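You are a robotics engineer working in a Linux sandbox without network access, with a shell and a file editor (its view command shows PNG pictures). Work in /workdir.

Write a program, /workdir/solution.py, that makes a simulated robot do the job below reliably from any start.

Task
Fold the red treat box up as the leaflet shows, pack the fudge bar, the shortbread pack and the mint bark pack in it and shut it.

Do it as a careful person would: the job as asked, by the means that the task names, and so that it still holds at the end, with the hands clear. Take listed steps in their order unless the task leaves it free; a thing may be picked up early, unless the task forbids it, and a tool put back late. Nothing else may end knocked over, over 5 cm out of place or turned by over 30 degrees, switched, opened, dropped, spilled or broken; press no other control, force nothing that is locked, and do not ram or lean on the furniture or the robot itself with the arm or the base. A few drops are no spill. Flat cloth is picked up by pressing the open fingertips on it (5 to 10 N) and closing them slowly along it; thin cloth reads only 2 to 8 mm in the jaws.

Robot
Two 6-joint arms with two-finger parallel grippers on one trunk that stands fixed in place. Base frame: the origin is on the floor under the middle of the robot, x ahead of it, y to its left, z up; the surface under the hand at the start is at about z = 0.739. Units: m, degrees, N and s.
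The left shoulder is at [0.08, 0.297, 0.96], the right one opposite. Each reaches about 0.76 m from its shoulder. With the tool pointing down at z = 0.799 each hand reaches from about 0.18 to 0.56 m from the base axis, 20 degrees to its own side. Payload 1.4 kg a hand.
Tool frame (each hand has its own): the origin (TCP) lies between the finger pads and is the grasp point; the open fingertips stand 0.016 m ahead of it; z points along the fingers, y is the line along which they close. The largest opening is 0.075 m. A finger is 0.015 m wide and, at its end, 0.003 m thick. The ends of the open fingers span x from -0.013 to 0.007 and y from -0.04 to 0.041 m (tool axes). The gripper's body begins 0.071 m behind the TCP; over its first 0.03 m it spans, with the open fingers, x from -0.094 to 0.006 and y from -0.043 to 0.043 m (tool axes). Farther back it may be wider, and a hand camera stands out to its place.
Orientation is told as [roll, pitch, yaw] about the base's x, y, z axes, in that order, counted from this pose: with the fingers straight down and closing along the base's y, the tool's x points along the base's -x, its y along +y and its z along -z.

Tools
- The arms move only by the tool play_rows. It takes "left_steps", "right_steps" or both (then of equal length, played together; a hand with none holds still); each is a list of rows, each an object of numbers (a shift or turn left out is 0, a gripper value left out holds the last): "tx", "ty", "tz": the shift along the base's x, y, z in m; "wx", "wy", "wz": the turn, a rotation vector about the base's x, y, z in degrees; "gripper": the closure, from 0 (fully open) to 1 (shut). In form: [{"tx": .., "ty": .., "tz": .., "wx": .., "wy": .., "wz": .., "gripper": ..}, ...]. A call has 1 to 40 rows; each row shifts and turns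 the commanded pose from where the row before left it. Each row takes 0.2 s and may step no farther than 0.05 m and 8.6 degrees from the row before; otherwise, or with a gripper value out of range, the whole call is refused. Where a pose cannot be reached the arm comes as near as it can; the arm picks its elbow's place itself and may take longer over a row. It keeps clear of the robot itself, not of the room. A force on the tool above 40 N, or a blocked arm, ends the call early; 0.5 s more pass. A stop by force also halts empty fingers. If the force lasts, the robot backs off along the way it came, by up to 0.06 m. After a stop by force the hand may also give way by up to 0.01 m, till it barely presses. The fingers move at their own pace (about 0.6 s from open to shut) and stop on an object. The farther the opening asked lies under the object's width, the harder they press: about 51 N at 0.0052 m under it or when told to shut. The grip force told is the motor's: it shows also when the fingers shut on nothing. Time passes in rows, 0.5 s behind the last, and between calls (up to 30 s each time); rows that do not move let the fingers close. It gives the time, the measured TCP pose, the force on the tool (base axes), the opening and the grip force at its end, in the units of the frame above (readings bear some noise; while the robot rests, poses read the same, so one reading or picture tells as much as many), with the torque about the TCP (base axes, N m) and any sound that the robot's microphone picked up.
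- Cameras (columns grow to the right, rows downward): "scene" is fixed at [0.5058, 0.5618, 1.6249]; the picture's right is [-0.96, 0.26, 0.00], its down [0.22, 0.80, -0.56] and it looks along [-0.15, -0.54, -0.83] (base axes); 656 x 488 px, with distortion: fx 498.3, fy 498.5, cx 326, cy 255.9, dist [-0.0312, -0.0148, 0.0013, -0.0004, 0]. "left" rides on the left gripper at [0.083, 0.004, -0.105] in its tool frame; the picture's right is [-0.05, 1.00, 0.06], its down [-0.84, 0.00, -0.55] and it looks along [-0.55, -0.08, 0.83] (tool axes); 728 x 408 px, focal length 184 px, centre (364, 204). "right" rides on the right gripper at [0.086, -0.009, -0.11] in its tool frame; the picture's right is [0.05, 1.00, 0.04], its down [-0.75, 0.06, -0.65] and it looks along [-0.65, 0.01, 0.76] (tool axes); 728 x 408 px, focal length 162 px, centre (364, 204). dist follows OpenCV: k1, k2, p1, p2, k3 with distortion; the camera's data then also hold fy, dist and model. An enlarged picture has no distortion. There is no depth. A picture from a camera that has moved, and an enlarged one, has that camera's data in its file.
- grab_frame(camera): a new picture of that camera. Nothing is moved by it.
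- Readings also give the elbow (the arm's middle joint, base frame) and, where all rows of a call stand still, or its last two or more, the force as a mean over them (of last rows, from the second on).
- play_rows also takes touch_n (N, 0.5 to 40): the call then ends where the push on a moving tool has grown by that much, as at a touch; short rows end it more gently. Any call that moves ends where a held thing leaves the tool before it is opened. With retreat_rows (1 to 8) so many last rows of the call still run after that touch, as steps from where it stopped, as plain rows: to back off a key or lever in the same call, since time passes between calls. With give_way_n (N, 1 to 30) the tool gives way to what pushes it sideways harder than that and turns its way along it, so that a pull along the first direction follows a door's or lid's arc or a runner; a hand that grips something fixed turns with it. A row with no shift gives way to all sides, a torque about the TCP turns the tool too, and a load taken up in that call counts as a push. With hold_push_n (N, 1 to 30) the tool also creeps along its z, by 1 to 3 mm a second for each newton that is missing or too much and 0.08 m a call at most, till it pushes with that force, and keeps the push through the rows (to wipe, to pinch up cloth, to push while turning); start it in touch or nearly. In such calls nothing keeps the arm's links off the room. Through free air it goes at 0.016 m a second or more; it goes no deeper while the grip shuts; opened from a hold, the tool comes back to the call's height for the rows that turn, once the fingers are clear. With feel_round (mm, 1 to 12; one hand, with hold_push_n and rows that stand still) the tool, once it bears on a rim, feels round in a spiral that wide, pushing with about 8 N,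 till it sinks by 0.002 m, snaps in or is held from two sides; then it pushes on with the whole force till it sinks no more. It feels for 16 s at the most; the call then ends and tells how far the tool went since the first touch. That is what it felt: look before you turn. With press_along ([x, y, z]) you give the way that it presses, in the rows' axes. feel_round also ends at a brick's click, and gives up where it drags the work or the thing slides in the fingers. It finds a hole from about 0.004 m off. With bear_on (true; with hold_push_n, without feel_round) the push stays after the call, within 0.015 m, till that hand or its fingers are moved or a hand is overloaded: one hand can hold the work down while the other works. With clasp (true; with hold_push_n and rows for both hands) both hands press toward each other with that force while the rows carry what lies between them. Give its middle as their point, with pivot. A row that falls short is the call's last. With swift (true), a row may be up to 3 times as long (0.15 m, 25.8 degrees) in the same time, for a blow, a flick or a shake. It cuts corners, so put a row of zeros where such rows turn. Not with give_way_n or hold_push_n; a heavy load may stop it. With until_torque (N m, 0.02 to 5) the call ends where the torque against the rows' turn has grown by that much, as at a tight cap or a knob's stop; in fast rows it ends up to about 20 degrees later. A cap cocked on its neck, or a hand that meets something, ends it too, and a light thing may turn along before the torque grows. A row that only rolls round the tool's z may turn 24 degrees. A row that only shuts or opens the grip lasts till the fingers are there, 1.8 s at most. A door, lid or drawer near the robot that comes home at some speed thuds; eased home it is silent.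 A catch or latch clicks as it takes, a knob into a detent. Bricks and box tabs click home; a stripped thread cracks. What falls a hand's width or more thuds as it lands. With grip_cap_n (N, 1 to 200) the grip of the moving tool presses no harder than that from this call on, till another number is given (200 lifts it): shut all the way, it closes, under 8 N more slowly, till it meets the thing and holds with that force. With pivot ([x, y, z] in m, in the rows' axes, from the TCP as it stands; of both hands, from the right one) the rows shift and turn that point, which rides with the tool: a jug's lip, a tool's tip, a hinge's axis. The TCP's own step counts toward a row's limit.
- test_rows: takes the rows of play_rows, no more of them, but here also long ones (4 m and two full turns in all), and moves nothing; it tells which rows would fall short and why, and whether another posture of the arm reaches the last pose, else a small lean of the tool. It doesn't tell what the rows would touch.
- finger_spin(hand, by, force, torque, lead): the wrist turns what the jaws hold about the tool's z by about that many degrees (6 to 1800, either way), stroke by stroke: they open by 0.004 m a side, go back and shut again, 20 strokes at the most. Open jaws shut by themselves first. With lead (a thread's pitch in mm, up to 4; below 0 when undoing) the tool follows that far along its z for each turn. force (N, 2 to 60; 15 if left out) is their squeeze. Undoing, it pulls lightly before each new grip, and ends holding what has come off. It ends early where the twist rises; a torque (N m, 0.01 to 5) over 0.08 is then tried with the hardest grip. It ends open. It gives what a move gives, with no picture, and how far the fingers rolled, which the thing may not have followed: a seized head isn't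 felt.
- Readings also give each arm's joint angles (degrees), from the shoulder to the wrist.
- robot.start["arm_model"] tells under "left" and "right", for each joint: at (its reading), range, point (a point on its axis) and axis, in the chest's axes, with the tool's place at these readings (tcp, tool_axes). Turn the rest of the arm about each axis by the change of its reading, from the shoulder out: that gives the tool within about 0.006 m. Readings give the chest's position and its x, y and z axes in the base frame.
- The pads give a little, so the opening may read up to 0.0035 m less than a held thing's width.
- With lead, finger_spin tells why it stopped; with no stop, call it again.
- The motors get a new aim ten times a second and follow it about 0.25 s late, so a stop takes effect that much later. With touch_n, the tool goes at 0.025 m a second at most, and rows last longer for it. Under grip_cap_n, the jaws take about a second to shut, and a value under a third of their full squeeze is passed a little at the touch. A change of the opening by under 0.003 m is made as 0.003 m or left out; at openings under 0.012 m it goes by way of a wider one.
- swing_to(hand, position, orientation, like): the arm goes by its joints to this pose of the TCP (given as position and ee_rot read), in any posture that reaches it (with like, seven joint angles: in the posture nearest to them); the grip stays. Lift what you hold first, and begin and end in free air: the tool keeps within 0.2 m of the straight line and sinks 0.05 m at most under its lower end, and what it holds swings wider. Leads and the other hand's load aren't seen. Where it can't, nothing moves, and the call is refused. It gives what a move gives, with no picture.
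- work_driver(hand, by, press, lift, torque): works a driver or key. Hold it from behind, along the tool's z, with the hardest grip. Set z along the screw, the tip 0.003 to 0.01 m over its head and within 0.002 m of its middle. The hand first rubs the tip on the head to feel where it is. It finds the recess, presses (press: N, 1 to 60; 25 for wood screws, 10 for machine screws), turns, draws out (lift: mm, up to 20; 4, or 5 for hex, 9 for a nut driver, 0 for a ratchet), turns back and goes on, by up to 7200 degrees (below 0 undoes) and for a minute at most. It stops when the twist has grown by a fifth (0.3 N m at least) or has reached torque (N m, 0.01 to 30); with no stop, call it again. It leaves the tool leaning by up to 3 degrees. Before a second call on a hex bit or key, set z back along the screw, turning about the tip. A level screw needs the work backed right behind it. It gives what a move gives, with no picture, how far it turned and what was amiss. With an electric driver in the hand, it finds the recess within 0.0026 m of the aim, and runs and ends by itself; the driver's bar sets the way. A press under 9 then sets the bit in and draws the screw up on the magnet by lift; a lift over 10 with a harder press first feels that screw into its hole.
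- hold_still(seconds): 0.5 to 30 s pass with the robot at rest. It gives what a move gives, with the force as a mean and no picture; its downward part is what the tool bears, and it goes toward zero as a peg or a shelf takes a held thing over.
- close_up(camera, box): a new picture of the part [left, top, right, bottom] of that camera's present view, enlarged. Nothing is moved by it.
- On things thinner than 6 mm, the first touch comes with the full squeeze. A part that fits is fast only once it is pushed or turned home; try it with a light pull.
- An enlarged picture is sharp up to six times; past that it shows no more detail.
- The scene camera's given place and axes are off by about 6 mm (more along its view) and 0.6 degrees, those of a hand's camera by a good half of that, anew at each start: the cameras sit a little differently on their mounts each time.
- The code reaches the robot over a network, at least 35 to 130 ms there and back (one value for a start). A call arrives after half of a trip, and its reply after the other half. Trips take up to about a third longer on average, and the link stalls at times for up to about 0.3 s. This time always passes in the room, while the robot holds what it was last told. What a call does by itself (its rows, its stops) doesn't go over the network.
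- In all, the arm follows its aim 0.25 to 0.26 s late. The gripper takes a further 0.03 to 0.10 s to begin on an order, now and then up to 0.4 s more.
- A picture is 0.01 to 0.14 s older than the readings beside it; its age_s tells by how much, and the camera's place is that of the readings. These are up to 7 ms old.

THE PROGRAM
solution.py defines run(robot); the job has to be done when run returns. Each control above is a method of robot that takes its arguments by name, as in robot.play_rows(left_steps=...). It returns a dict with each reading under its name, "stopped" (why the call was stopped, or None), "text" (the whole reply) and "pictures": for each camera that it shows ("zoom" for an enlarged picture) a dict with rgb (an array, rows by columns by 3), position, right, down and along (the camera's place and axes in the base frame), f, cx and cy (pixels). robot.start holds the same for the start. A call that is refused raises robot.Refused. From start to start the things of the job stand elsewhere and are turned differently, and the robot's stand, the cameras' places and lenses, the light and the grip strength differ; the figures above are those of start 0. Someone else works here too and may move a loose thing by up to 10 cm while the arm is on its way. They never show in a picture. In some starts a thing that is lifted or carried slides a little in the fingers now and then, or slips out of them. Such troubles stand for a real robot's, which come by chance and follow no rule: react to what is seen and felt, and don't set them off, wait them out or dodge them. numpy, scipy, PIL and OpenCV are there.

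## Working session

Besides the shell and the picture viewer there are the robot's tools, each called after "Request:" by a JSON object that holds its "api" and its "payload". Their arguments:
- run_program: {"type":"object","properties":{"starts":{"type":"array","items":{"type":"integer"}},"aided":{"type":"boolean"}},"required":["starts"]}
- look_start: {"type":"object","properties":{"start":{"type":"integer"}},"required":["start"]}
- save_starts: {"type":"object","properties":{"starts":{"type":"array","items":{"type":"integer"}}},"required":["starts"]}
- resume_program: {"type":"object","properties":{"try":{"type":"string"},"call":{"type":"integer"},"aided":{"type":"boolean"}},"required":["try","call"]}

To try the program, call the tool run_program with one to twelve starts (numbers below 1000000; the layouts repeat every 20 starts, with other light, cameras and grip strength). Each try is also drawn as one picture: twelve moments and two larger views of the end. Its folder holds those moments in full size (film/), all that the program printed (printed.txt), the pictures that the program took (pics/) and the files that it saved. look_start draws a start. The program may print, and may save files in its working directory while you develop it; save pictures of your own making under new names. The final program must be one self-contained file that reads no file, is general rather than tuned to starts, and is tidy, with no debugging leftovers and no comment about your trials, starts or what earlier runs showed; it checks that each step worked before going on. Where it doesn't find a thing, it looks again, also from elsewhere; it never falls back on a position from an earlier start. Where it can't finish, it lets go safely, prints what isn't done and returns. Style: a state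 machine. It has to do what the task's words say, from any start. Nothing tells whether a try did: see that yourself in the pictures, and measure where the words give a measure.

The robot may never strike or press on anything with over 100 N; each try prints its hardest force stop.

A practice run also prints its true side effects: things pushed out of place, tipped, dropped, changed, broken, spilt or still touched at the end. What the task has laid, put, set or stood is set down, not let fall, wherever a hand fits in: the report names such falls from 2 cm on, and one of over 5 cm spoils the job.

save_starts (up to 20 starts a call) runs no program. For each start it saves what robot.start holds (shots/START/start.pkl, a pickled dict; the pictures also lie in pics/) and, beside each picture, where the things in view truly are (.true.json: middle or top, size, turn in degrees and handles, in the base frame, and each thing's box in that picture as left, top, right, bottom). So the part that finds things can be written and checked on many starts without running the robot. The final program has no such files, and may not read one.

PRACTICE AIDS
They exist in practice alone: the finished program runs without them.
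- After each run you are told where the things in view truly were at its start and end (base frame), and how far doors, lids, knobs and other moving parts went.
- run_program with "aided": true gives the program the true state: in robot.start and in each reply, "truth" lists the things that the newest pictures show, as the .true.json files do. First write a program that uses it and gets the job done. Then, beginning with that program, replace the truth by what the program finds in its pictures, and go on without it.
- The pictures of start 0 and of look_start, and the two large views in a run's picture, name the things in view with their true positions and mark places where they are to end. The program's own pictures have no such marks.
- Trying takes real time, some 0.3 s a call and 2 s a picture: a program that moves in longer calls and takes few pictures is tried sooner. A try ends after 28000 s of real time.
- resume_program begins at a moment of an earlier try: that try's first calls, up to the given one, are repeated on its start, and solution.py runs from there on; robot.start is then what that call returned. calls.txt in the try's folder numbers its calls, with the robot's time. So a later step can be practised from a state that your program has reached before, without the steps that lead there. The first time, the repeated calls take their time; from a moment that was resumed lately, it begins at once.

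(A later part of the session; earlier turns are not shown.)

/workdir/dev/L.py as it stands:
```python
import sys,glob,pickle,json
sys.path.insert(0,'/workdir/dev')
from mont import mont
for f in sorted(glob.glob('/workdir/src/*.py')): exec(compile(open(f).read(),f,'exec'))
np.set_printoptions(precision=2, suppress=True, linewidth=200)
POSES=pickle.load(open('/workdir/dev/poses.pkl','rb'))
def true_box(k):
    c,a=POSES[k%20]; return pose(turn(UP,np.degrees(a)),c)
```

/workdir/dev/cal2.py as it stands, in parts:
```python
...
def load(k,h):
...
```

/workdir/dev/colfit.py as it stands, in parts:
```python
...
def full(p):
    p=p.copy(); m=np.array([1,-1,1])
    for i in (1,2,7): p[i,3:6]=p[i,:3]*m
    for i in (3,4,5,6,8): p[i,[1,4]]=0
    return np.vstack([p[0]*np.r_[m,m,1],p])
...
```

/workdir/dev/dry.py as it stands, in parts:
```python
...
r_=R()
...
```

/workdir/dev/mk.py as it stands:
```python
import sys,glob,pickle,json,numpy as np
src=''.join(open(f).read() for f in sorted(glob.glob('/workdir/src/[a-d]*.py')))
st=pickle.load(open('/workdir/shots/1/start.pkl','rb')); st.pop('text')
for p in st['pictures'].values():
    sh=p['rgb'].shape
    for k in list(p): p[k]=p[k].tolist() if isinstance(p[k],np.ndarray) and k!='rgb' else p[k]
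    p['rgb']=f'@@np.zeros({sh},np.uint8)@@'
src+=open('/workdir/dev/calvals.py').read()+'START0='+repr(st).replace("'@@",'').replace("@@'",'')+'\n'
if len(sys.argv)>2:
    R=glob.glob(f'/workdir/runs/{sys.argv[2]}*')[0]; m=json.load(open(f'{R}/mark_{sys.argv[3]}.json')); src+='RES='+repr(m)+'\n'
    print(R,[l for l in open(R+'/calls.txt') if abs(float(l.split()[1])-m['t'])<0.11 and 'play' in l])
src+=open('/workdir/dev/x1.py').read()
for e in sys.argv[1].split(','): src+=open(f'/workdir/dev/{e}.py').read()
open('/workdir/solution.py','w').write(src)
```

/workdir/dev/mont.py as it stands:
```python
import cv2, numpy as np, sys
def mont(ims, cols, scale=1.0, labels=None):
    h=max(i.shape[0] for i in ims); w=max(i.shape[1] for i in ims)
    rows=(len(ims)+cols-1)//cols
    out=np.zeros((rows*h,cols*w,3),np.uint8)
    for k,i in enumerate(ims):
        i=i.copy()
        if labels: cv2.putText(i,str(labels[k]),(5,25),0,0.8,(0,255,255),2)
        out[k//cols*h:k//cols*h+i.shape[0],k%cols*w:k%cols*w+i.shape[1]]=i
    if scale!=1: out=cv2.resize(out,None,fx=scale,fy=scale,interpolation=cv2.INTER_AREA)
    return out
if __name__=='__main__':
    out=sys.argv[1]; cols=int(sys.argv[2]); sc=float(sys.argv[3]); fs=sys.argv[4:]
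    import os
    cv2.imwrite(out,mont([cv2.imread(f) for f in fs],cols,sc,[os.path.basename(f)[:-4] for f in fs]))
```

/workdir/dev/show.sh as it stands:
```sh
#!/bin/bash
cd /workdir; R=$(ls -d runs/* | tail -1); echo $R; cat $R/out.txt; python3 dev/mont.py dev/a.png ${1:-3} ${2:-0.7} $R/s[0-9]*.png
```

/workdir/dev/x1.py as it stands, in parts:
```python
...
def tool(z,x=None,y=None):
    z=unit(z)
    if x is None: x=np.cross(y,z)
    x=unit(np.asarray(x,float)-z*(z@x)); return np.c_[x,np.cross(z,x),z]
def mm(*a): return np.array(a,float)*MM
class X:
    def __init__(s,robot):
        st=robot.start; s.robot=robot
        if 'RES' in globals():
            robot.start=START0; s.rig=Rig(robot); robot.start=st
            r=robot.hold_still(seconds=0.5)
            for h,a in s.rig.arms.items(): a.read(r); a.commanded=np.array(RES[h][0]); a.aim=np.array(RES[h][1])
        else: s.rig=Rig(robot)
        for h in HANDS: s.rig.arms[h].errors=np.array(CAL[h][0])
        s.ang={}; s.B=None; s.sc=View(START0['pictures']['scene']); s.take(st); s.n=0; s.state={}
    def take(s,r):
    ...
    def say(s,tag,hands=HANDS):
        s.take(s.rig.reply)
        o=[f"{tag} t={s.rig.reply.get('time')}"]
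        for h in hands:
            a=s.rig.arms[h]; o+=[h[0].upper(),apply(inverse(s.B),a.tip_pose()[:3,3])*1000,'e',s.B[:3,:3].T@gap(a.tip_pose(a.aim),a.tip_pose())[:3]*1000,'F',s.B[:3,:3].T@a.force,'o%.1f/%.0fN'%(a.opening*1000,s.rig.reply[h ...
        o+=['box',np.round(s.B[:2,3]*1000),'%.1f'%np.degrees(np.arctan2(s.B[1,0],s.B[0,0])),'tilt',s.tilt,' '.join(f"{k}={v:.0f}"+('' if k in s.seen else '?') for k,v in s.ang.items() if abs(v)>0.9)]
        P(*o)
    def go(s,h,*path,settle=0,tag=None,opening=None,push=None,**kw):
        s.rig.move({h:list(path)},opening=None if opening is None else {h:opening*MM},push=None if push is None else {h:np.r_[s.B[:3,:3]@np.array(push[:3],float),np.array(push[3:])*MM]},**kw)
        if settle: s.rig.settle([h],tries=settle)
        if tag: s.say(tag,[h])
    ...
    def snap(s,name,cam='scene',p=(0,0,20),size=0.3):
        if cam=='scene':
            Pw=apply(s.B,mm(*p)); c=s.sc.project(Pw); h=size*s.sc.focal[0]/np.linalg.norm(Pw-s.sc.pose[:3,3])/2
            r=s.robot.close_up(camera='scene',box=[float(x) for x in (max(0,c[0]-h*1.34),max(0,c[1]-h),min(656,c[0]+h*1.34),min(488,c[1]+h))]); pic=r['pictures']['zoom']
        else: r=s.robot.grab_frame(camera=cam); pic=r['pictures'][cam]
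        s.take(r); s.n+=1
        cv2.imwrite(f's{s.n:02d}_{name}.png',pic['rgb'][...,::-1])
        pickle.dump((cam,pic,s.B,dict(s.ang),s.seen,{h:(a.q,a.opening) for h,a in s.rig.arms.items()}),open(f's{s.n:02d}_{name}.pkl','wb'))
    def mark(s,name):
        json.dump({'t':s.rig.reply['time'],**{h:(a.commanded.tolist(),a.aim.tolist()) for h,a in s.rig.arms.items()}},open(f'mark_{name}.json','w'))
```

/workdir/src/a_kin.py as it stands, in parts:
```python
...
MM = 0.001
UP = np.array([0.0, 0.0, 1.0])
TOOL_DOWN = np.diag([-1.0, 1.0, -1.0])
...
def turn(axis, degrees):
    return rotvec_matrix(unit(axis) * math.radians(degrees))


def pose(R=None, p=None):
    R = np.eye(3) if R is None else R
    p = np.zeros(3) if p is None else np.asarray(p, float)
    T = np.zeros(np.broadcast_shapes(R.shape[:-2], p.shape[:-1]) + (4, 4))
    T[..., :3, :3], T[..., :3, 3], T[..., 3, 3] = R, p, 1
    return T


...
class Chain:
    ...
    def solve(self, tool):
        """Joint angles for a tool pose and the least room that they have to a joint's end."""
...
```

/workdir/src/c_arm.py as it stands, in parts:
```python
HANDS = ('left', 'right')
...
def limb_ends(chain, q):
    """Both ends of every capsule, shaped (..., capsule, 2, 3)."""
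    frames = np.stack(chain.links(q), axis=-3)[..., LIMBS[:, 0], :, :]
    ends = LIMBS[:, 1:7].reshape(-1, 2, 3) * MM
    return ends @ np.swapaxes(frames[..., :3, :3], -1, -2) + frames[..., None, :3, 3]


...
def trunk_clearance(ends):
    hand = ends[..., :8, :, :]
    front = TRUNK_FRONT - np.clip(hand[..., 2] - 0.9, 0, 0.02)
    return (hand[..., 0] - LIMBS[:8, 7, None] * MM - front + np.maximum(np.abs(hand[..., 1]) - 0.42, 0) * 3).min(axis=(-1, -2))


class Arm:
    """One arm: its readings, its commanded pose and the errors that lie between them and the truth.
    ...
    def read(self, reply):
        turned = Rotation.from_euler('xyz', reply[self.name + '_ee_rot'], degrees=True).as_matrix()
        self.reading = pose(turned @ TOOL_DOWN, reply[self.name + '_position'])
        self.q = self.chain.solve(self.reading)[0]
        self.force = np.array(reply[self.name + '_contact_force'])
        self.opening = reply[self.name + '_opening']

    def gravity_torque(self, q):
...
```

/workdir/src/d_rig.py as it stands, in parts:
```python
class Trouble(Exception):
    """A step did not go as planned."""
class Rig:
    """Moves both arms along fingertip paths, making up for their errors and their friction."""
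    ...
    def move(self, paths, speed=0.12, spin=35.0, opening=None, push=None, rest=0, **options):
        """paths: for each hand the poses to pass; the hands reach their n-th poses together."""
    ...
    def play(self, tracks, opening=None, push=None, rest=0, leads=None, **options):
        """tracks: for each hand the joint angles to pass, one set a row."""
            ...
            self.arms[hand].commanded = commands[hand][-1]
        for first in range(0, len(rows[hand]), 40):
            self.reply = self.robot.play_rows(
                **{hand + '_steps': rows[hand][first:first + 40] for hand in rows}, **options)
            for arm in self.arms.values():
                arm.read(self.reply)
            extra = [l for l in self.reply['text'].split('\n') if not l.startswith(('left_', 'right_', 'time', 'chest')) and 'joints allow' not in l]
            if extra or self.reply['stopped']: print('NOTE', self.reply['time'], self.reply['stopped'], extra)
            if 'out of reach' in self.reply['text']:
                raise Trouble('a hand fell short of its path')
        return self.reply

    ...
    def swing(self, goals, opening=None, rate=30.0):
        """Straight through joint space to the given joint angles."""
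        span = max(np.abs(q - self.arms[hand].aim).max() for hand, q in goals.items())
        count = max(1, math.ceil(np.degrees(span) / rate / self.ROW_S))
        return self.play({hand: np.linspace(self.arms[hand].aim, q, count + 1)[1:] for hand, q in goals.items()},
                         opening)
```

```bash
cd /workdir && python3 - <<'E'
s=open('src/d_rig.py').read()
s=s.replace("""            if 'out of reach' in self.reply['text']:
                raise Trouble('a hand fell short of its path')""","""            if self.reply['stopped'] or 'out of reach' in self.reply['text']:
                for hand in rows:
                    arm = self.arms[hand]
                    arm.commanded, arm.aim = arm.reading, arm.q
                raise Trouble('a hand fell short of its path')""")
open('src/d_rig.py','w').write(s)
s=open('dev/x1.py').read()
s=s.replace("s.ang={};","import collections; s.ang=collections.defaultdict(float);")
open('dev/x1.py','w').write(s)
E
cat > dev/p1.py <<'E'

def crease(u,v,out): return pose(turn(UP,out),mm(u,v,0))
def pinch_fold(x,h,C,L,sg,stages,name,F=20):
    "C: crease frame in box frame (x outward); sg: tool y = sg*outward"
    arm=x.rig.arms[h]
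    def hand(psi,w,d,z=1.0):
        c,s=math.cos(psi/57.3),math.sin(psi/57.3); e=np.array([c,0,s])
        return B@C@pose(tool([s,0,-c],y=sg*e),(np.array([-d,0,z])+e*w/2)*MM)
    def push(f,w,fx=0): return (*(C[:3,:3]@[fx,0,-f]),-sg*w/2)
    for k,(d,p0,steps) in enumerate(stages):
        B=x.B.copy()
        if p0<0:
            x.swing(h,hand(-4,74,d+4,70),opening=74)
            x.go(h,hand(-4,74,d+4,12),settle=2)
            x.go(h,hand(p0,74,d+4),speed=0.02,push=push(3,-74)); w=L+d
            x.go(h,hand(p0,w,d),opening=w,speed=0.02,push=push(3,-w),rest=1)
            x.go(h,hand(p0,w,d),push=push(F,w/2))
            x.go(h,hand(p0,w,d),opening=0,push=push(F,w/2),grip_cap_n=10,rest=2,tag='pinch')
            for a in steps:
                w=arm.opening*1000
                x.go(h,hand(a,w-1,d),spin=25,push=push(F,w),tag=f'up{a}')
        else:
            x.go(h,hand(p0,74,d,10),settle=1)
            x.go(h,hand(p0,74,d),speed=0.02,push=push(4,74))
            x.go(h,hand(p0,74,d),push=push(14,74),tag='set')
            for a,w in steps:
                x.go(h,hand(a,w,d),opening=w,grip_cap_n=14,speed=0.02,push=push(14,w),tag=f'{a}w{w}')
        x.snap(name,h)
        x.go(h,hand(a,74,d),opening=74,push=push(5,74),speed=0.05,rest=1,tag='open')
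    x.go(h,hand(10,74,d-5,15),hand(0,74,d-5,70),tag='free')
E
cat > dev/e10.py <<'E'

def run(robot):
    x=X(robot); x.say('start',[])
    x.rig.move({'right':[pose(TOOL_DOWN,[0.33,-0.33,0.9])]})
    pinch_fold(x,'left',crease(-86.5,-10,180),49,1,[(15,-3.5,(12,28)),(22,0,((0,66),(15,62),(30,50),(35,30),(40,18))),(42,28,((35,55),(40,40),(45,28),(48,20),(50,14),(50,8)))],'side-')
    x.mark('far')
E
python3 dev/mk.py p1,e10; python3 dev/dry.py 2>&1 | tail -3
```

```text
dry ok
```

Request:
{"api": "run_program", "payload": {"starts": [1], "aided": true}}

```text
start 1: the program ran to its end; ended at 52 s after 37 calls; force stops 0; side effects: none; picture: runs/020_start1/film.png
truly, at the start (base frame, m): red treat box middle [0.365, 0.037, 0.74], turned -179.0 degrees; fudge bar middle [0.206, 0.441, 0.749], turned -117.0 degrees; red treat box inside top [0.365, 0.035, 0.742], turned -179.0 degrees; shortbread pack middle [0.525, 0.138, 0.748], turned -92.0 degrees; mint bark pack middle [0.586, -0.322, 0.748], turned 9.0 degrees; red treat box wall top middle [0.363, 0.181, 0.74], turned to -0.0 degrees (shut 90.0, open 0.0); red treat box front wall middle [0.363, 0.153, 0.74], turned to -0.0 degrees (shut 90.0, open 0.0); red treat box inner wall middle [0.362, 0.208, 0.74], turned to 0.0 degrees (shut 90.0, open 0.0); red treat box right front ear middle [0.252, 0.153, 0.74], turned to -0.0 degrees (shut 90.0, open 0.0); red treat box left front ear middle [0.474, 0.156, 0.74], turned to -0.0 degrees (shut 90.0, open 0.0); red treat box right back ear middle [0.255, -0.081, 0.74], turned to 0.0 degrees (shut 90.0, open 0.0); red treat box right side middle [0.253, 0.035, 0.74], turned to 0.0 degrees (shut 90.0, open 0.0); red treat box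 back wall middle [0.366, -0.08, 0.74], turned to -0.0 degrees (shut 90.0, open 0.0); red treat box left side middle [0.476, 0.038, 0.74], turned to 0.0 degrees (shut 90.0, open 0.0); red treat box right lid wing middle [0.267, -0.195, 0.74], turned to 0.0 degrees (shut 90.0, open 0.0); red treat box lid middle [0.368, -0.191, 0.74], turned to 0.0 degrees (shut 90.0, open 0.0)
truly, at the end (base frame, m): red treat box middle [0.371, 0.03, 0.74], turned 180.0 degrees; fudge bar middle [0.206, 0.441, 0.749], turned -117.0 degrees; red treat box inside top [0.371, 0.028, 0.742], turned 180.0 degrees; shortbread pack middle [0.527, 0.138, 0.748], turned -90.0 degrees; mint bark pack middle [0.586, -0.322, 0.748], turned 9.0 degrees; red treat box left side middle [0.482, 0.029, 0.744], turned to 8.1 degrees (shut 90.0, open 0.0); red treat box left front ear middle [0.483, 0.147, 0.744], turned to 0.0 degrees (shut 90.0, open 0.0); red treat box left back ear middle [0.482, -0.086, 0.744], turned to 0.0 degrees (shut 90.0, open 0.0); red treat box front wall middle [0.372, 0.146, 0.74], turned to 0.3 degrees (shut 90.0, open 0.0); red treat box back wall middle [0.371, -0.087, 0.74], turned to 0.0 degrees (shut 90.0, open 0.0); red treat box lid flap middle [0.37, -0.304, 0.74], turned to 0.0 degrees (shut 90.0, open 0.0); red treat box wall top middle [0.372, 0.174, 0.74], turned to -0.0 degrees (shut 90.0, open 0.0); red treat box inner wall middle [0.372, 0.201, 0.741], turned to -0.0 degrees (shut 90.0, open 0.0); red treat box right side middle [0.26, 0.03, 0.74], turned to 0.0 degrees (shut 90.0, open 0.0); red treat box lid middle [0.37, -0.198, 0.74], turned to -0.0 degrees (shut 90.0, open 0.0); red treat box right lid wing middle [0.269, -0.201, 0.74], turned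 to 0.0 degrees (shut 90.0, open 0.0)
truly, parts that move: red treat box wall top turns from 90 (shut) to 0 (open) degrees: -0 at the start, -0 to -0 on the way, -0 at the end; red treat box front wall turns from 90 (shut) to 0 (open) degrees: -0 at the start, -0 to 0.5 on the way, 0.3 at the end; red treat box inner wall turns from 90 (shut) to 0 (open) degrees: 0 at the start, 0 to 0 on the way, -0 at the end; red treat box right front ear turns from 90 (shut) to 0 (open) degrees: -0 at the start, -0 to 0.1 on the way, 0.1 at the end; red treat box left front ear turns from 90 (shut) to 0 (open) degrees: -0 at the start, -0 to -0 on the way, 0 at the end; red treat box right back ear turns from 90 (shut) to 0 (open) degrees: 0 at the start, 0 to 0 on the way, 0 at the end; red treat box right side turns from 90 (shut) to 0 (open) degrees: 0 at the start, 0 to 0 on the way, 0 at the end; red treat box back wall turns from 90 (shut) to 0 (open) degrees: -0 at the start, -0 to 1.5 on the way, 0 at the end
```

```bash
cd /workdir && dev/show.sh 2 0.8
```

```text
runs/020_start1
start t=0.0 box [365. 37.] -179.1 tilt 0 
pinch t=18.6 L [-104.8 -10.2 -4. ] e [-2.5 0.3 -3. ] F [-7.2 4.8 19. ] o57.4/14N r [-0.2 0.2 -0.2] box [366. 37.] -179.4 tilt 0 
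up12 t=20.2 L [-102.7 -8.7 4.4] e [-4.5 1.6 -2.5] F [-6.6 1.4 18.8] o56.5/9N r [ 1.1 -0.3 -0.5] box [366. 37.] -179.3 tilt 0 side-=18
up28 t=22.2 L [-97.2 -7.8 8. ] e [-0.4 2.8 -6. ] F [-1.8 -0.5 15.5] o37.6/0N r [ 1.8 -0.2 -0.2] box [364. 36.] -179.3 tilt 0 side-=11
open t=23.6 L [-113.7 -9.7 19.4] e [-8.1 1.4 1. ] F [ 2.9 -4.1 5.9] o73.5/0N r [0.7 1.6 0.5] box [363. 36.] -179.2 tilt 0 side-=11
set t=27.9 L [-92.7 -15. 0.2] e [ 8.9 -3.4 -0.8] F [ 2.2 -0.8 12.7] o73.5/0N r [-1.3 -2. -0.1] box [363. 35.] -179.5 tilt 4 back=1 side-=4
0w66 t=29.3 L [-96. -13.5 -0.5] e [ 2.9 -1.3 -1.5] F [-5.3 5.3 11.6] o64.9/0N r [-1. -0.4 -0.3] box [362. 34.] -179.4 tilt 0 
15w62 t=30.5 L [-93.6 -12.9 7.2] e [ 2.3 -0.6 -1.8] F [-4.3 1.4 12.2] o61.6/0N r [ 0.1 -1.4 -0.4] box [362. 34.] -179.4 tilt 0 side-=8
30w50 t=31.8 L [-85.7 -12.5 12.2] e [ 1.3 -0.1 -1.3] F [-2.9 0.9 13.4] o51.3/0N r [ 0.6 -1.2 -0.5] box [362. 34.] -179.5 tilt 0 side-=8
35w30 t=33.1 L [-76.1 -11.8 8.2] e [-0.6 1.2 -1.4] F [-1.3 0.8 13.3] o29.3/0N r [ 0.9 -0.2 -0.1] box [364. 33.] -179.7 tilt 0 side-=8
40w18 t=34.2 L [-71.1 -11. 4.8] e [-1.4 2.1 -2. ] F [ 0.6 -1. 19.3] o17.8/0N r [1.2 0.3 0.2] box [365. 33.] -179.8 tilt 0 side-=8
open t=36.0 L [-95. -14.3 26.2] e [-3.8 -1. 1.5] F [-0. -1.2 0.8] o73.3/0N r [0.1 1. 0.7] box [365. 33.] -179.8 tilt 0 side-=8
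set t=40.0 L [-68.9 -12.7 15.6] e [ 9.4 -1.8 -2.7] F [ 1.8 -0.5 16.6] o73.3/0N r [-0.5 -2.6 -0.6] box [364. 32.] -179.7 tilt 0 side-=8
35w55 t=41.3 L [-58.8 -12.2 14.8] e [ 8.6 -0.8 -2. ] F [ 0.5 0.7 14.1] o55.2/0N r [-0.1 -2. -0.7] box [364. 32.] -179.7 tilt 0 side-=8
40w40 t=42.3 L [-51.9 -12.1 11.8] e [ 6.6 -0.2 -2. ] F [ 3.6 -1.6 20.5] o40.5/0N r [ 0. -1.4 -0.4] box [366. 32.] -179.9 tilt 0 side-=8
45w28 t=43.4 L [-47. -11.6 9.4] e [ 4.3 0.7 -1.5] F [ 5. -1.5 21. ] o29.0/0N r [ 0.3 -0.6 -0.5] box [368. 31.] -180.0 tilt 0 side-=8
48w20 t=44.7 L [-44.3 -11. 7.1] e [ 2.9 2. -1.4] F [ 4.4 -1.2 20.3] o21.1/0N r [ 0. 0.4 -0.6] box [369. 31.] 179.9 tilt 0 side-=8
50w14 t=46.1 L [-41.8 -10.7 4.6] e [ 2.2 2.6 -1.8] F [ 4.1 -0.4 18.5] o14.1/0N r [ 0.5 0.3 -0.4] box [370. 30.] 179.9 tilt 0 side-=8
50w8 t=47.4 L [-39.8 -10.6 2. ] e [ 1.3 3.3 -2. ] F [ 4. -0.9 18.4] o6.8/0N r [ 1.2 0.9 -0.3] box [371. 30.] 179.9 tilt 0 side-=8
open t=49.5 L [-62.7 -12.4 30.7] e [-0.5 1.9 1.3] F [ 2.2 -0.4 3.5] o74.1/0N r [ 0.4 0.6 -0.1] box [371. 30.] 179.9 tilt 0 side-=8
free t=51.7 L [-94.5 -5.3 74. ] e [-14.7 9.2 4. ] F [ 9.2 -5.7 0.7] o74.6/0N r [2. 3.9 0.4] box [371. 30.] 179.7 tilt 0 side-=8
```

```bash
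cd /workdir && cat > dev/e11.py <<'E'

def run(robot):
    rig=Rig(robot); A=rig.arms; rng=np.random.default_rng(1); LOG=[]
    zero={h:np.zeros(6) for h in HANDS}
    def go(goals,n,tag,rest=0):
        rig.play({h:np.linspace(A[h].aim,goals[h],n+1)[1:] for h in HANDS},leads=zero,rest=rest)
        LOG.append((tag,n,rest,rig.reply['time'],[A[h].aim.copy() for h in HANDS],[A[h].q.copy() for h in HANDS],[np.r_[A[h].force,rig.reply[h+'_moment']] for h in HANDS]))
    for k in range(14):
        G={}
        for h,s in (('left',1),('right',-1)):
            while 1:
                T=pose(turn([1,0,0],rng.uniform(-30,30))@turn([0,1,0],rng.uniform(-35,25))@turn(UP,rng.uniform(-90,90))@TOOL_DOWN,[rng.uniform(0.3,0.45),s*rng.uniform(0.17,0.3),rng.uniform(0.83,0.87)])
                q,room=A[h].chain.solve(T); E=limb_ends(A[h].chain,q)
                if room>0.15 and trunk_clearance(E)>0.04 and (s*E[...,1]).min()>0.08: break
            G[h]=q
        span=max(np.abs(G[h]-A[h].aim).max() for h in HANDS)
        try:
            go(G,int(span*57/8)+1,'fast')
            for i in range(2): go(G,1,'wait')
            for n in (1,2,4,8,1,2):
                d={h:np.radians(rng.uniform(1.5,3,6))*np.where(abs(A[h].aim-G[h])>0.01,-np.sign(A[h].aim-G[h]),rng.choice([-1,1],6)) for h in HANDS}
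                go({h:A[h].aim+d[h] for h in HANDS},n,'move',3)
                for i in range(2): go({h:A[h].aim+np.sign(d[h])*np.radians(rng.uniform(0.03,0.35,6)) for h in HANDS},1,'nudge',2)
        except Trouble: LOG.append(None)
    pickle.dump(LOG,open('log.pkl','wb'))
E
python3 dev/mk.py e11; python3 dev/dry.py 2>&1 | tail -3
```

```text
dry ok
```

Request:
{"api": "run_program", "payload": {"starts": [1,16], "aided": true}}

```text
start 1: the program ran to its end; ended at 439 s after 294 calls; force stops 0; side effects: none; picture: runs/021_start1/film.png
truly, at the start (base frame, m): red treat box middle [0.365, 0.037, 0.74], turned -179.0 degrees; fudge bar middle [0.206, 0.441, 0.749], turned -117.0 degrees; red treat box inside top [0.365, 0.035, 0.742], turned -179.0 degrees; shortbread pack middle [0.525, 0.138, 0.748], turned -92.0 degrees; mint bark pack middle [0.586, -0.322, 0.748], turned 9.0 degrees; red treat box wall top middle [0.363, 0.181, 0.74], turned to -0.0 degrees (shut 90.0, open 0.0); red treat box front wall middle [0.363, 0.153, 0.74], turned to -0.0 degrees (shut 90.0, open 0.0); red treat box inner wall middle [0.362, 0.208, 0.74], turned to 0.0 degrees (shut 90.0, open 0.0); red treat box right front ear middle [0.252, 0.153, 0.74], turned to -0.0 degrees (shut 90.0, open 0.0); red treat box left front ear middle [0.474, 0.156, 0.74], turned to -0.0 degrees (shut 90.0, open 0.0); red treat box right back ear middle [0.255, -0.081, 0.74], turned to 0.0 degrees (shut 90.0, open 0.0); red treat box right side middle [0.253, 0.035, 0.74], turned to 0.0 degrees (shut 90.0, open 0.0); red treat box back wall middle [0.366, -0.08, 0.74], turned to -0.0 degrees (shut 90.0, open 0.0); red treat box left side middle [0.476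, 0.038, 0.74], turned to 0.0 degrees (shut 90.0, open 0.0); red treat box right lid wing middle [0.267, -0.195, 0.74], turned to 0.0 degrees (shut 90.0, open 0.0); red treat box lid middle [0.368, -0.191, 0.74], turned to 0.0 degrees (shut 90.0, open 0.0)
truly, at the end (base frame, m): red treat box middle [0.365, 0.037, 0.74], turned -179.0 degrees; fudge bar middle [0.206, 0.441, 0.749], turned -117.0 degrees; red treat box inside top [0.365, 0.035, 0.742], turned -179.0 degrees; shortbread pack middle [0.525, 0.138, 0.748], turned -92.0 degrees; mint bark pack middle [0.586, -0.322, 0.748], turned 9.0 degrees; red treat box left lid wing middle [0.469, -0.192, 0.74], turned to 0.0 degrees (shut 90.0, open 0.0); red treat box lid middle [0.368, -0.191, 0.74], turned to 0.0 degrees (shut 90.0, open 0.0); red treat box inner wall middle [0.362, 0.208, 0.74], turned to 0.0 degrees (shut 90.0, open 0.0); red treat box lid flap middle [0.369, -0.297, 0.74], turned to 0.0 degrees (shut 90.0, open 0.0); red treat box wall top middle [0.363, 0.181, 0.74], turned to -0.0 degrees (shut 90.0, open 0.0); red treat box back wall middle [0.366, -0.08, 0.74], turned to -0.0 degrees (shut 90.0, open 0.0); red treat box left back ear middle [0.477, -0.077, 0.74], turned to 0.0 degrees (shut 90.0, open 0.0); red treat box front wall middle [0.363, 0.153, 0.74], turned to -0.0 degrees (shut 90.0, open 0.0); red treat box right lid wing middle [0.267, -0.195, 0.74], turned to 0.0 degrees (shut 90.0, open 0.0); red treat box right front ear middle [0.252, 0.153, 0.74], turned to -0.0 degrees (shut 90.0, open 0.0); red treat box left front ear middle [0.474, 0.156, 0.74], turned to -0.0 degrees (shut 90.0, open 0.0)
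truly, parts that move: red treat box wall top turns from 90 (shut) to 0 (open) degrees: -0 at the start, -0 to -0 on the way, -0 at the end; red treat box front wall turns from 90 (shut) to 0 (open) degrees: -0 at the start, -0 to -0 on the way, -0 at the end; red treat box inner wall turns from 90 (shut) to 0 (open) degrees: 0 at the start, 0 to 0 on the way, 0 at the end; red treat box right front ear turns from 90 (shut) to 0 (open) degrees: -0 at the start, -0 to -0 on the way, -0 at the end; red treat box left front ear turns from 90 (shut) to 0 (open) degrees: -0 at the start, -0 to -0 on the way, -0 at the end; red treat box right back ear turns from 90 (shut) to 0 (open) degrees: 0 at the start, 0 to 0 on the way, 0 at the end; red treat box right side turns from 90 (shut) to 0 (open) degrees: 0 at the start, 0 to 0 on the way, 0 at the end; red treat box back wall turns from 90 (shut) to 0 (open) degrees: -0 at the start, -0 to -0 on the way, -0 at the end

start 16: the program ran to its end; ended at 427 s after 294 calls; force stops 0; side effects: none; picture: runs/021_start16/film.png
truly, at the start (base frame, m): red treat box middle [0.444, 0.016, 0.741], turned 178.0 degrees; fudge bar middle [0.472, -0.37, 0.748], turned -177.0 degrees; red treat box inside top [0.444, 0.015, 0.742], turned 178.0 degrees; shortbread pack middle [0.457, 0.306, 0.749], turned 84.0 degrees; mint bark pack middle [0.377, 0.348, 0.749], turned -115.0 degrees; red treat box right back ear middle [0.33, -0.096, 0.741], turned to 0.0 degrees (shut 90.0, open 0.0); red treat box right side middle [0.333, 0.019, 0.741], turned to 0.0 degrees (shut 90.0, open 0.0); red treat box right front ear middle [0.336, 0.137, 0.741], turned to -0.0 degrees (shut 90.0, open 0.0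); red treat box right lid wing middle [0.337, -0.211, 0.741], turned to 0.0 degrees (shut 90.0, open 0.0); red treat box back wall middle [0.441, -0.1, 0.741], turned to -0.0 degrees (shut 90.0, open 0.0); red treat box front wall middle [0.447, 0.133, 0.741], turned to -0.0 degrees (shut 90.0, open 0.0); red treat box wall top middle [0.448, 0.16, 0.741], turned to -0.0 degrees (shut 90.0, open 0.0); red treat box inner wall middle [0.449, 0.188, 0.741], turned to 0.0 degrees (shut 90.0, open 0.0); red treat box lid middle [0.438, -0.211, 0.741], turned to 0.0 degrees (shut 90.0, open 0.0); red treat box left front ear middle [0.558, 0.131, 0.741], turned to -0.0 degrees (shut 90.0, open 0.0); red treat box left back ear middle [0.552, -0.102, 0.741], turned to 0.0 degrees (shut 90.0, open 0.0)
truly, at the end (base frame, m): red treat box middle [0.444, 0.016, 0.741], turned 178.0 degrees; fudge bar middle [0.472, -0.37, 0.748], turned -177.0 degrees; red treat box inside top [0.444, 0.015, 0.742], turned 178.0 degrees; shortbread pack middle [0.457, 0.306, 0.749], turned 84.0 degrees; mint bark pack middle [0.337, 0.295, 0.749], turned -115.0 degrees; red treat box lid middle [0.438, -0.211, 0.741], turned to 0.0 degrees (shut 90.0, open 0.0); red treat box right lid wing middle [0.337, -0.211, 0.741], turned to 0.0 degrees (shut 90.0, open 0.0); red treat box lid flap middle [0.435, -0.317, 0.741], turned to 0.0 degrees (shut 90.0, open 0.0); red treat box back wall middle [0.441, -0.1, 0.741], turned to -0.0 degrees (shut 90.0, open 0.0); red treat box left lid wing middle [0.539, -0.217, 0.741], turned to 0.0 degrees (shut 90.0, open 0.0); red treat box right back ear middle [0.33, -0.096, 0.741], turned to 0.0 degrees (shut 90.0, open 0.0); red treat box right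 front ear middle [0.336, 0.137, 0.741], turned to -0.0 degrees (shut 90.0, open 0.0); red treat box inner wall middle [0.449, 0.188, 0.741], turned to 0.0 degrees (shut 90.0, open 0.0); red treat box left back ear middle [0.552, -0.102, 0.741], turned to 0.0 degrees (shut 90.0, open 0.0); red treat box wall top middle [0.448, 0.16, 0.741], turned to -0.0 degrees (shut 90.0, open 0.0); red treat box front wall middle [0.447, 0.133, 0.741], turned to -0.0 degrees (shut 90.0, open 0.0)
truly, parts that move: red treat box right back ear turns from 90 (shut) to 0 (open) degrees: 0 at the start, 0 to 0 on the way, 0 at the end; red treat box right side turns from 90 (shut) to 0 (open) degrees: 0 at the start, 0 to 0 on the way, 0 at the end; red treat box right front ear turns from 90 (shut) to 0 (open) degrees: -0 at the start, -0 to -0 on the way, -0 at the end; red treat box right lid wing turns from 90 (shut) to 0 (open) degrees: 0 at the start, 0 to 0 on the way, 0 at the end; red treat box back wall turns from 90 (shut) to 0 (open) degrees: -0 at the start, -0 to -0 on the way, -0 at the end; red treat box front wall turns from 90 (shut) to 0 (open) degrees: -0 at the start, -0 to -0 on the way, -0 at the end; red treat box wall top turns from 90 (shut) to 0 (open) degrees: -0 at the start, -0 to -0 on the way, -0 at the end; red treat box inner wall turns from 90 (shut) to 0 (open) degrees: 0 at the start, 0 to 0 on the way, 0 at the end
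```

```bash
cd /workdir && cat > dev/fr2.py <<'E'
exec(open('/workdir/dev/L.py').read())
for k in (1,16):
  LOG=[l for l in pickle.load(open(f'runs/021_start{k}/log.pkl','rb')) if l]
  st=pickle.load(open(f'shots/{k}/start.pkl','rb'))
  tag=np.array([l[0] for l in LOG]); n=np.array([l[1] for l in LOG])
  for hi,h in enumerate(HANDS):
    a=Arm(h,st)
    C=np.degrees([l[4][hi] for l in LOG]); Q=np.degrees([l[5][hi] for l in LOG]); g=np.array([a.gravity_torque(np.radians(q)) for q in Q])
    dC=np.diff(C,axis=0,prepend=C[:1]); dQ=np.diff(Q,axis=0,prepend=Q[:1]); S=np.sign(dC); E=C-Q
    w=np.where(tag=='wait')[0]
    print(k,h,'creep1',np.abs(dQ[w[::2]]).mean(0),'creep2',np.abs(dQ[w[1::2]]).mean(0))
    print('  lag by n',*[(E*S)[(tag=='move')&(n==m)].mean(0) for m in (1,2,8)],'nudge',(E*S)[tag=='nudge'].mean(0))
    for name,m in (('move',(tag=='move')&(n>1)),('nudge',tag=='nudge')):
      o=[]
      for j in range(6):
        Xm=np.c_[S[:,j],S[:,j]*abs(g[:,j]),np.ones(len(S)),g[:,j]][m]
        c=np.linalg.solve(Xm.T@Xm+np.diag([0,1,0,1]),Xm.T@E[m,j]); o.append(f'{c}±{(Xm@c-E[m,j]).std():.2f}')
      print('  ',name,*o)
    if k==1 and hi==0:
      for i in range(24,42): print(tag[i],n[i],dC[i],E[i])
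E
python3 dev/fr2.py | tr -s ' '
```

```text
1 left creep1 [0.05 0.06 0.09 0.38 0.32 0.69] creep2 [0. 0. 0. 0.01 0. 0. ]
 lag by n [0.37 0.93 0.78 0.69 0.63 0.68] [0.34 0.9 0.74 0.58 0.62 0.6 ] [0.4 0.86 0.82 0.66 0.63 0.67] nudge [0.41 0.99 0.75 0.6 0.61 0.65]
 move [ 0.38 0. -0.09 0. ]±0.14 [ 0.72 0.03 -0.16 -0. ]±0.26 [ 0.39 0.1 -0.42 0.08]±0.18 [ 0.53 0.24 0.02 -0.08]±0.21 [ 0.62 0.07 -0.06 -0.29]±0.14 [ 0.62 0. -0.06 -0.01]±0.16
 nudge [ 0.4 0. -0.09 0. ]±0.12 [ 0.54 0.07 -0.22 0. ]±0.20 [ 0.11 0.16 -0.22 0.03]±0.21 [ 0.47 0.37 0.02 -0.04]±0.23 [ 0.57 0.3 -0.05 -0.39]±0.15 [ 0.65 0. -0.06 -0.02]±0.17
move 1 [-2.51 2.54 1.75 1.54 -1.6 -2.95] [-0.32 1.12 0.1 0.84 -0.57 -0.74]
nudge 1 [-0.34 0.18 0.3 0.05 -0.15 -0.21] [-0.61 0.89 0.33 0.88 -0.75 -0.77]
nudge 1 [-0.05 0.05 0.1 0.07 -0.34 -0.03] [-0.36 0.91 0.16 0.8 -0.64 -0.58]
move 2 [ 1.91 -2.36 -2.71 -1.9 1.92 2.74] [ 0.27 -1.27 -1.02 -0.38 0.55 0.73]
nudge 1 [ 0.1 -0.28 -0.12 -0.32 0.19 0.13] [ 0.35 -1.31 -0.92 -0.42 0.74 0.85]
nudge 1 [ 0.3 -0.05 -0.29 -0.29 0.33 0.24] [ 0.37 -1.36 -0.9 -0.36 0.55 0.58]
move 4 [ 1.81 2.03 2.31 2.14 1.68 -2.95] [ 0.51 0.63 0.6 0.74 0.73 -0.33]
nudge 1 [ 0.18 0.23 0.15 0.35 0.16 -0.13] [ 0.51 0.87 0.56 0.81 0.64 -0.47]
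nudge 1 [ 0.24 0.12 0.26 0.1 0.13 -0.2 ] [ 0.31 0.91 0.51 0.8 0.59 -0.66]
move 8 [-1.64 -1.81 -2.99 -2.59 -2.8 1.57] [-0.36 -0.85 -0.67 -0.69 -0.64 0.55]
nudge 1 [-0.18 -0.29 -0.24 -0.21 -0.31 0.09] [-0.41 -1.12 -0.69 -0.49 -0.66 0.36]
nudge 1 [-0.26 -0.21 -0.17 -0.32 -0.3 0.1 ] [-0.28 -1.27 -0.6 -0.61 -0.61 0.56]
move 1 [ 2.33 -2.89 1.5 1.74 2.58 2.09] [ 0.54 -1.35 0.81 0.35 0.78 0.7 ]
nudge 1 [ 0.31 -0.32 0.32 0.06 0.15 0.18] [ 0.61 -1.35 0.89 0.31 0.91 0.63]
nudge 1 [ 0.04 -0.08 0.13 0.2 0.15 0.31] [ 0.54 -1.25 0.81 0.34 0.91 0.73]
move 2 [-2.69 2.51 2.13 -1.54 -1.75 -2.62] [-0.26 1.14 0.49 -0.46 -0.6 -0.42]
nudge 1 [-0.31 0.26 0.16 -0.19 -0.18 -0.31] [-0.36 1.01 0.56 -0.57 -0.65 -0.46]
nudge 1 [-0.16 0.25 0.14 -0.22 -0.26 -0.07] [-0.51 1.06 0.54 -0.49 -0.84 -0.54]
1 right creep1 [0.04 0.09 0.11 0.46 0.33 1. ] creep2 [0. 0. 0.01 0.01 0.01 0. ]
 lag by n [0.24 1.1 0.78 0.77 0.73 0.62] [0.25 0.83 0.72 0.8 0.65 0.67] [0.34 0.73 0.71 0.79 0.74 0.62] nudge [0.31 1.01 0.74 0.75 0.7 0.6 ]
 move [0.28 0. 0.01 0. ]±0.11 [ 0.99 -0.02 -0.05 -0.04]±0.30 [ 0.68 0.02 0.29 -0.04]±0.25 [ 0.71 0.25 -0.04 0. ]±0.18 [ 0.68 0.17 0.01 -0.2 ]±0.14 [0.64 0. 0. 0. ]±0.13
 nudge [0.31 0. 0.02 0. ]±0.11 [ 0.79 0.03 -0.09 -0.04]±0.27 [ 0.15 0.14 0.71 -0.13]±0.22 [ 0.6 0.38 -0.05 0.05]±0.18 [ 0.65 0.37 0.01 -0.38]±0.14 [ 0.6 0.01 -0.02 -0.01]±0.16
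16 left creep1 [0.05 0.05 0.07 0.5 0.44 0.86] creep2 [0.01 0.01 0.01 0.01 0.01 0.01]
 lag by n [0.38 0.87 0.83 0.68 0.63 0.63] [0.4 0.87 0.72 0.64 0.63 0.57] [0.4 0.82 0.84 0.71 0.61 0.67] nudge [0.42 0.98 0.81 0.65 0.65 0.59]
 move [ 0.39 0. -0.05 0. ]±0.14 [ 0.58 0.05 -0.19 0. ]±0.24 [ 0.22 0.14 -0.41 0.07]±0.21 [0.57 0.21 0. 0.01]±0.24 [ 0.62 0.1 -0.03 -0.2 ]±0.13 [ 0.6 0. -0. -0.01]±0.14
 nudge [ 0.42 0. -0.06 0. ]±0.13 [ 0.41 0.09 -0.07 -0.02]±0.21 [ 0.28 0.13 -0.36 0.05]±0.23 [ 0.52 0.36 0.03 -0.11]±0.24 [ 0.6 0.37 -0.07 -0.47]±0.15 [ 0.59 0. -0.03 -0.05]±0.18
16 right creep1 [0.06 0.1 0.12 0.53 0.33 1.11] creep2 [0.01 0. 0.01 0.01 0.01 0.02]
 lag by n [0.34 1.11 0.72 0.68 0.71 0.64] [0.33 0.85 0.78 0.68 0.65 0.54] [0.37 0.66 0.81 0.72 0.62 0.59] nudge [0.39 1.03 0.77 0.69 0.65 0.56]
 move [ 0.35 0. -0. 0. ]±0.11 [ 0.83 0. 0.03 -0.05]±0.33 [ 0.26 0.13 0.72 -0.15]±0.24 [ 0.63 0.2 -0.03 0.06]±0.18 [ 0.61 0.23 -0.02 -0.08]±0.13 [0.54 0. 0.11 0. ]±0.16
 nudge [0.39 0. 0.01 0. ]±0.14 [ 0.83 0.03 -0.14 -0.03]±0.28 [ 0.08 0.16 0.29 -0.05]±0.27 [ 0.52 0.44 -0.01 -0.02]±0.19 [ 0.6 0.4 0.01 -0.24]±0.15 [0.56 0. 0.11 0.01]±0.16
```

```bash
cd /workdir && cat > dev/t.py <<'E'
exec(open('/workdir/dev/L.py').read())
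import matplotlib; matplotlib.use('Agg'); import matplotlib.pyplot as plt
f,ax=plt.subplots(3,4,figsize=(15,9))
RES={}
for k in (1,16):
  LOG=[l for l in pickle.load(open(f'runs/021_start{k}/log.pkl','rb')) if l]
  tag=np.array([l[0] for l in LOG]); m=tag=='nudge'
  for hi,h in enumerate(HANDS):
    C=np.degrees([l[4][hi] for l in LOG]); Q=np.degrees([l[5][hi] for l in LOG])
    dC=np.diff(C,axis=0,prepend=C[:1]); dQ=np.diff(Q,axis=0,prepend=Q[:1]); S=np.sign(dC); E=C-Q; RES[k,hi]=(E*S)[m]
    for c,j in enumerate((0,1,2,5)):
        ax[0,c].plot(abs(dC[m,j]),(dQ*S)[m,j],'.',ms=3)
        ax[1,c].plot(((E+dQ)*S)[m,j],(dQ*S)[m,j],'.',ms=3)
for hi in (0,1):
    for c,j in enumerate((0,1,2,5)): ax[2,c].plot(RES[1,hi][:,j],RES[16,hi][:,j],'.',ms=3)
plt.tight_layout(); plt.savefig('dev/a.png',dpi=70)
E
python3 dev/t.py
```

```text
Traceback (most recent call last):
  File "/workdir/dev/t.py", line 2, in <module>
    import matplotlib; matplotlib.use('Agg'); import matplotlib.pyplot as plt
    ^^^^^^^^^^^^^^^^^
ModuleNotFoundError: No module named 'matplotlib'
```

View /workdir/dev/a.png

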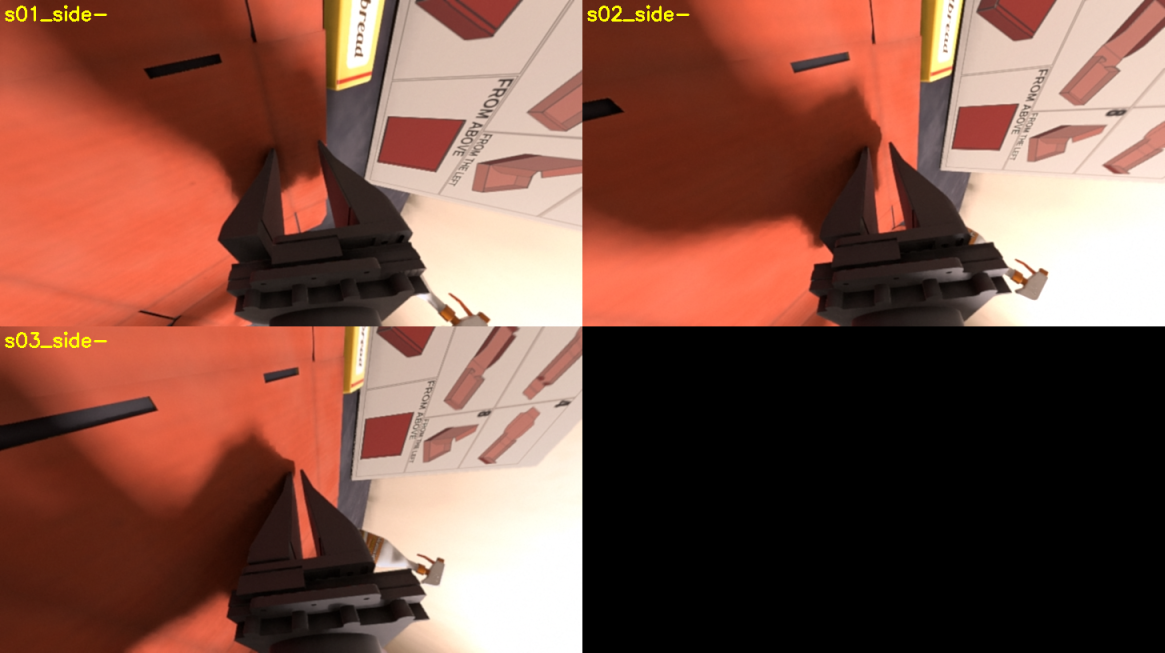

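```bash
cd /workdir && cat > dev/plot.py <<'E'
import cv2,numpy as np
from mont import mont
class Ax:
    def __init__(s): s.d=[]
    def plot(s,x,y,*a,**k): s.d.append(np.c_[x,y])
    def img(s,W=300,H=230):
        im=np.full((H,W,3),255,np.uint8)
        if not s.d: return im
        A=np.vstack(s.d); lo,hi=A.min(0),A.max(0)
        for d,c in zip(s.d,[(255,0,0),(0,0,255),(0,160,0),(0,0,0),(200,0,200),(0,160,200)]*9):
            for p in (d-lo)/(hi-lo+1e-9): cv2.circle(im,(int(8+p[0]*(W-16)),int(H-8-p[1]*(H-30))),1,c,-1)
        cv2.putText(im,'x %.2f..%.2f y %.2f..%.2f'%(lo[0],hi[0],lo[1],hi[1]),(4,14),0,0.45,(0,0,0)); cv2.rectangle(im,(0,0),(W-1,H-1),(0,0,0)); return im
def axes(r,c): return np.array([[Ax() for _ in range(c)] for _ in range(r)])
def save(ax,f='/workdir/dev/a.png'): cv2.imwrite(f,np.vstack([np.hstack([a.img() for a in r]) for r in ax]))
E
sed -i 's/^import matplotlib.*/from plot import */; s/^f,ax=.*/ax=axes(3,4)/; s/^plt.tight.*/save(ax)/' dev/t.py; python3 dev/t.py
```

```text
(no output)
```

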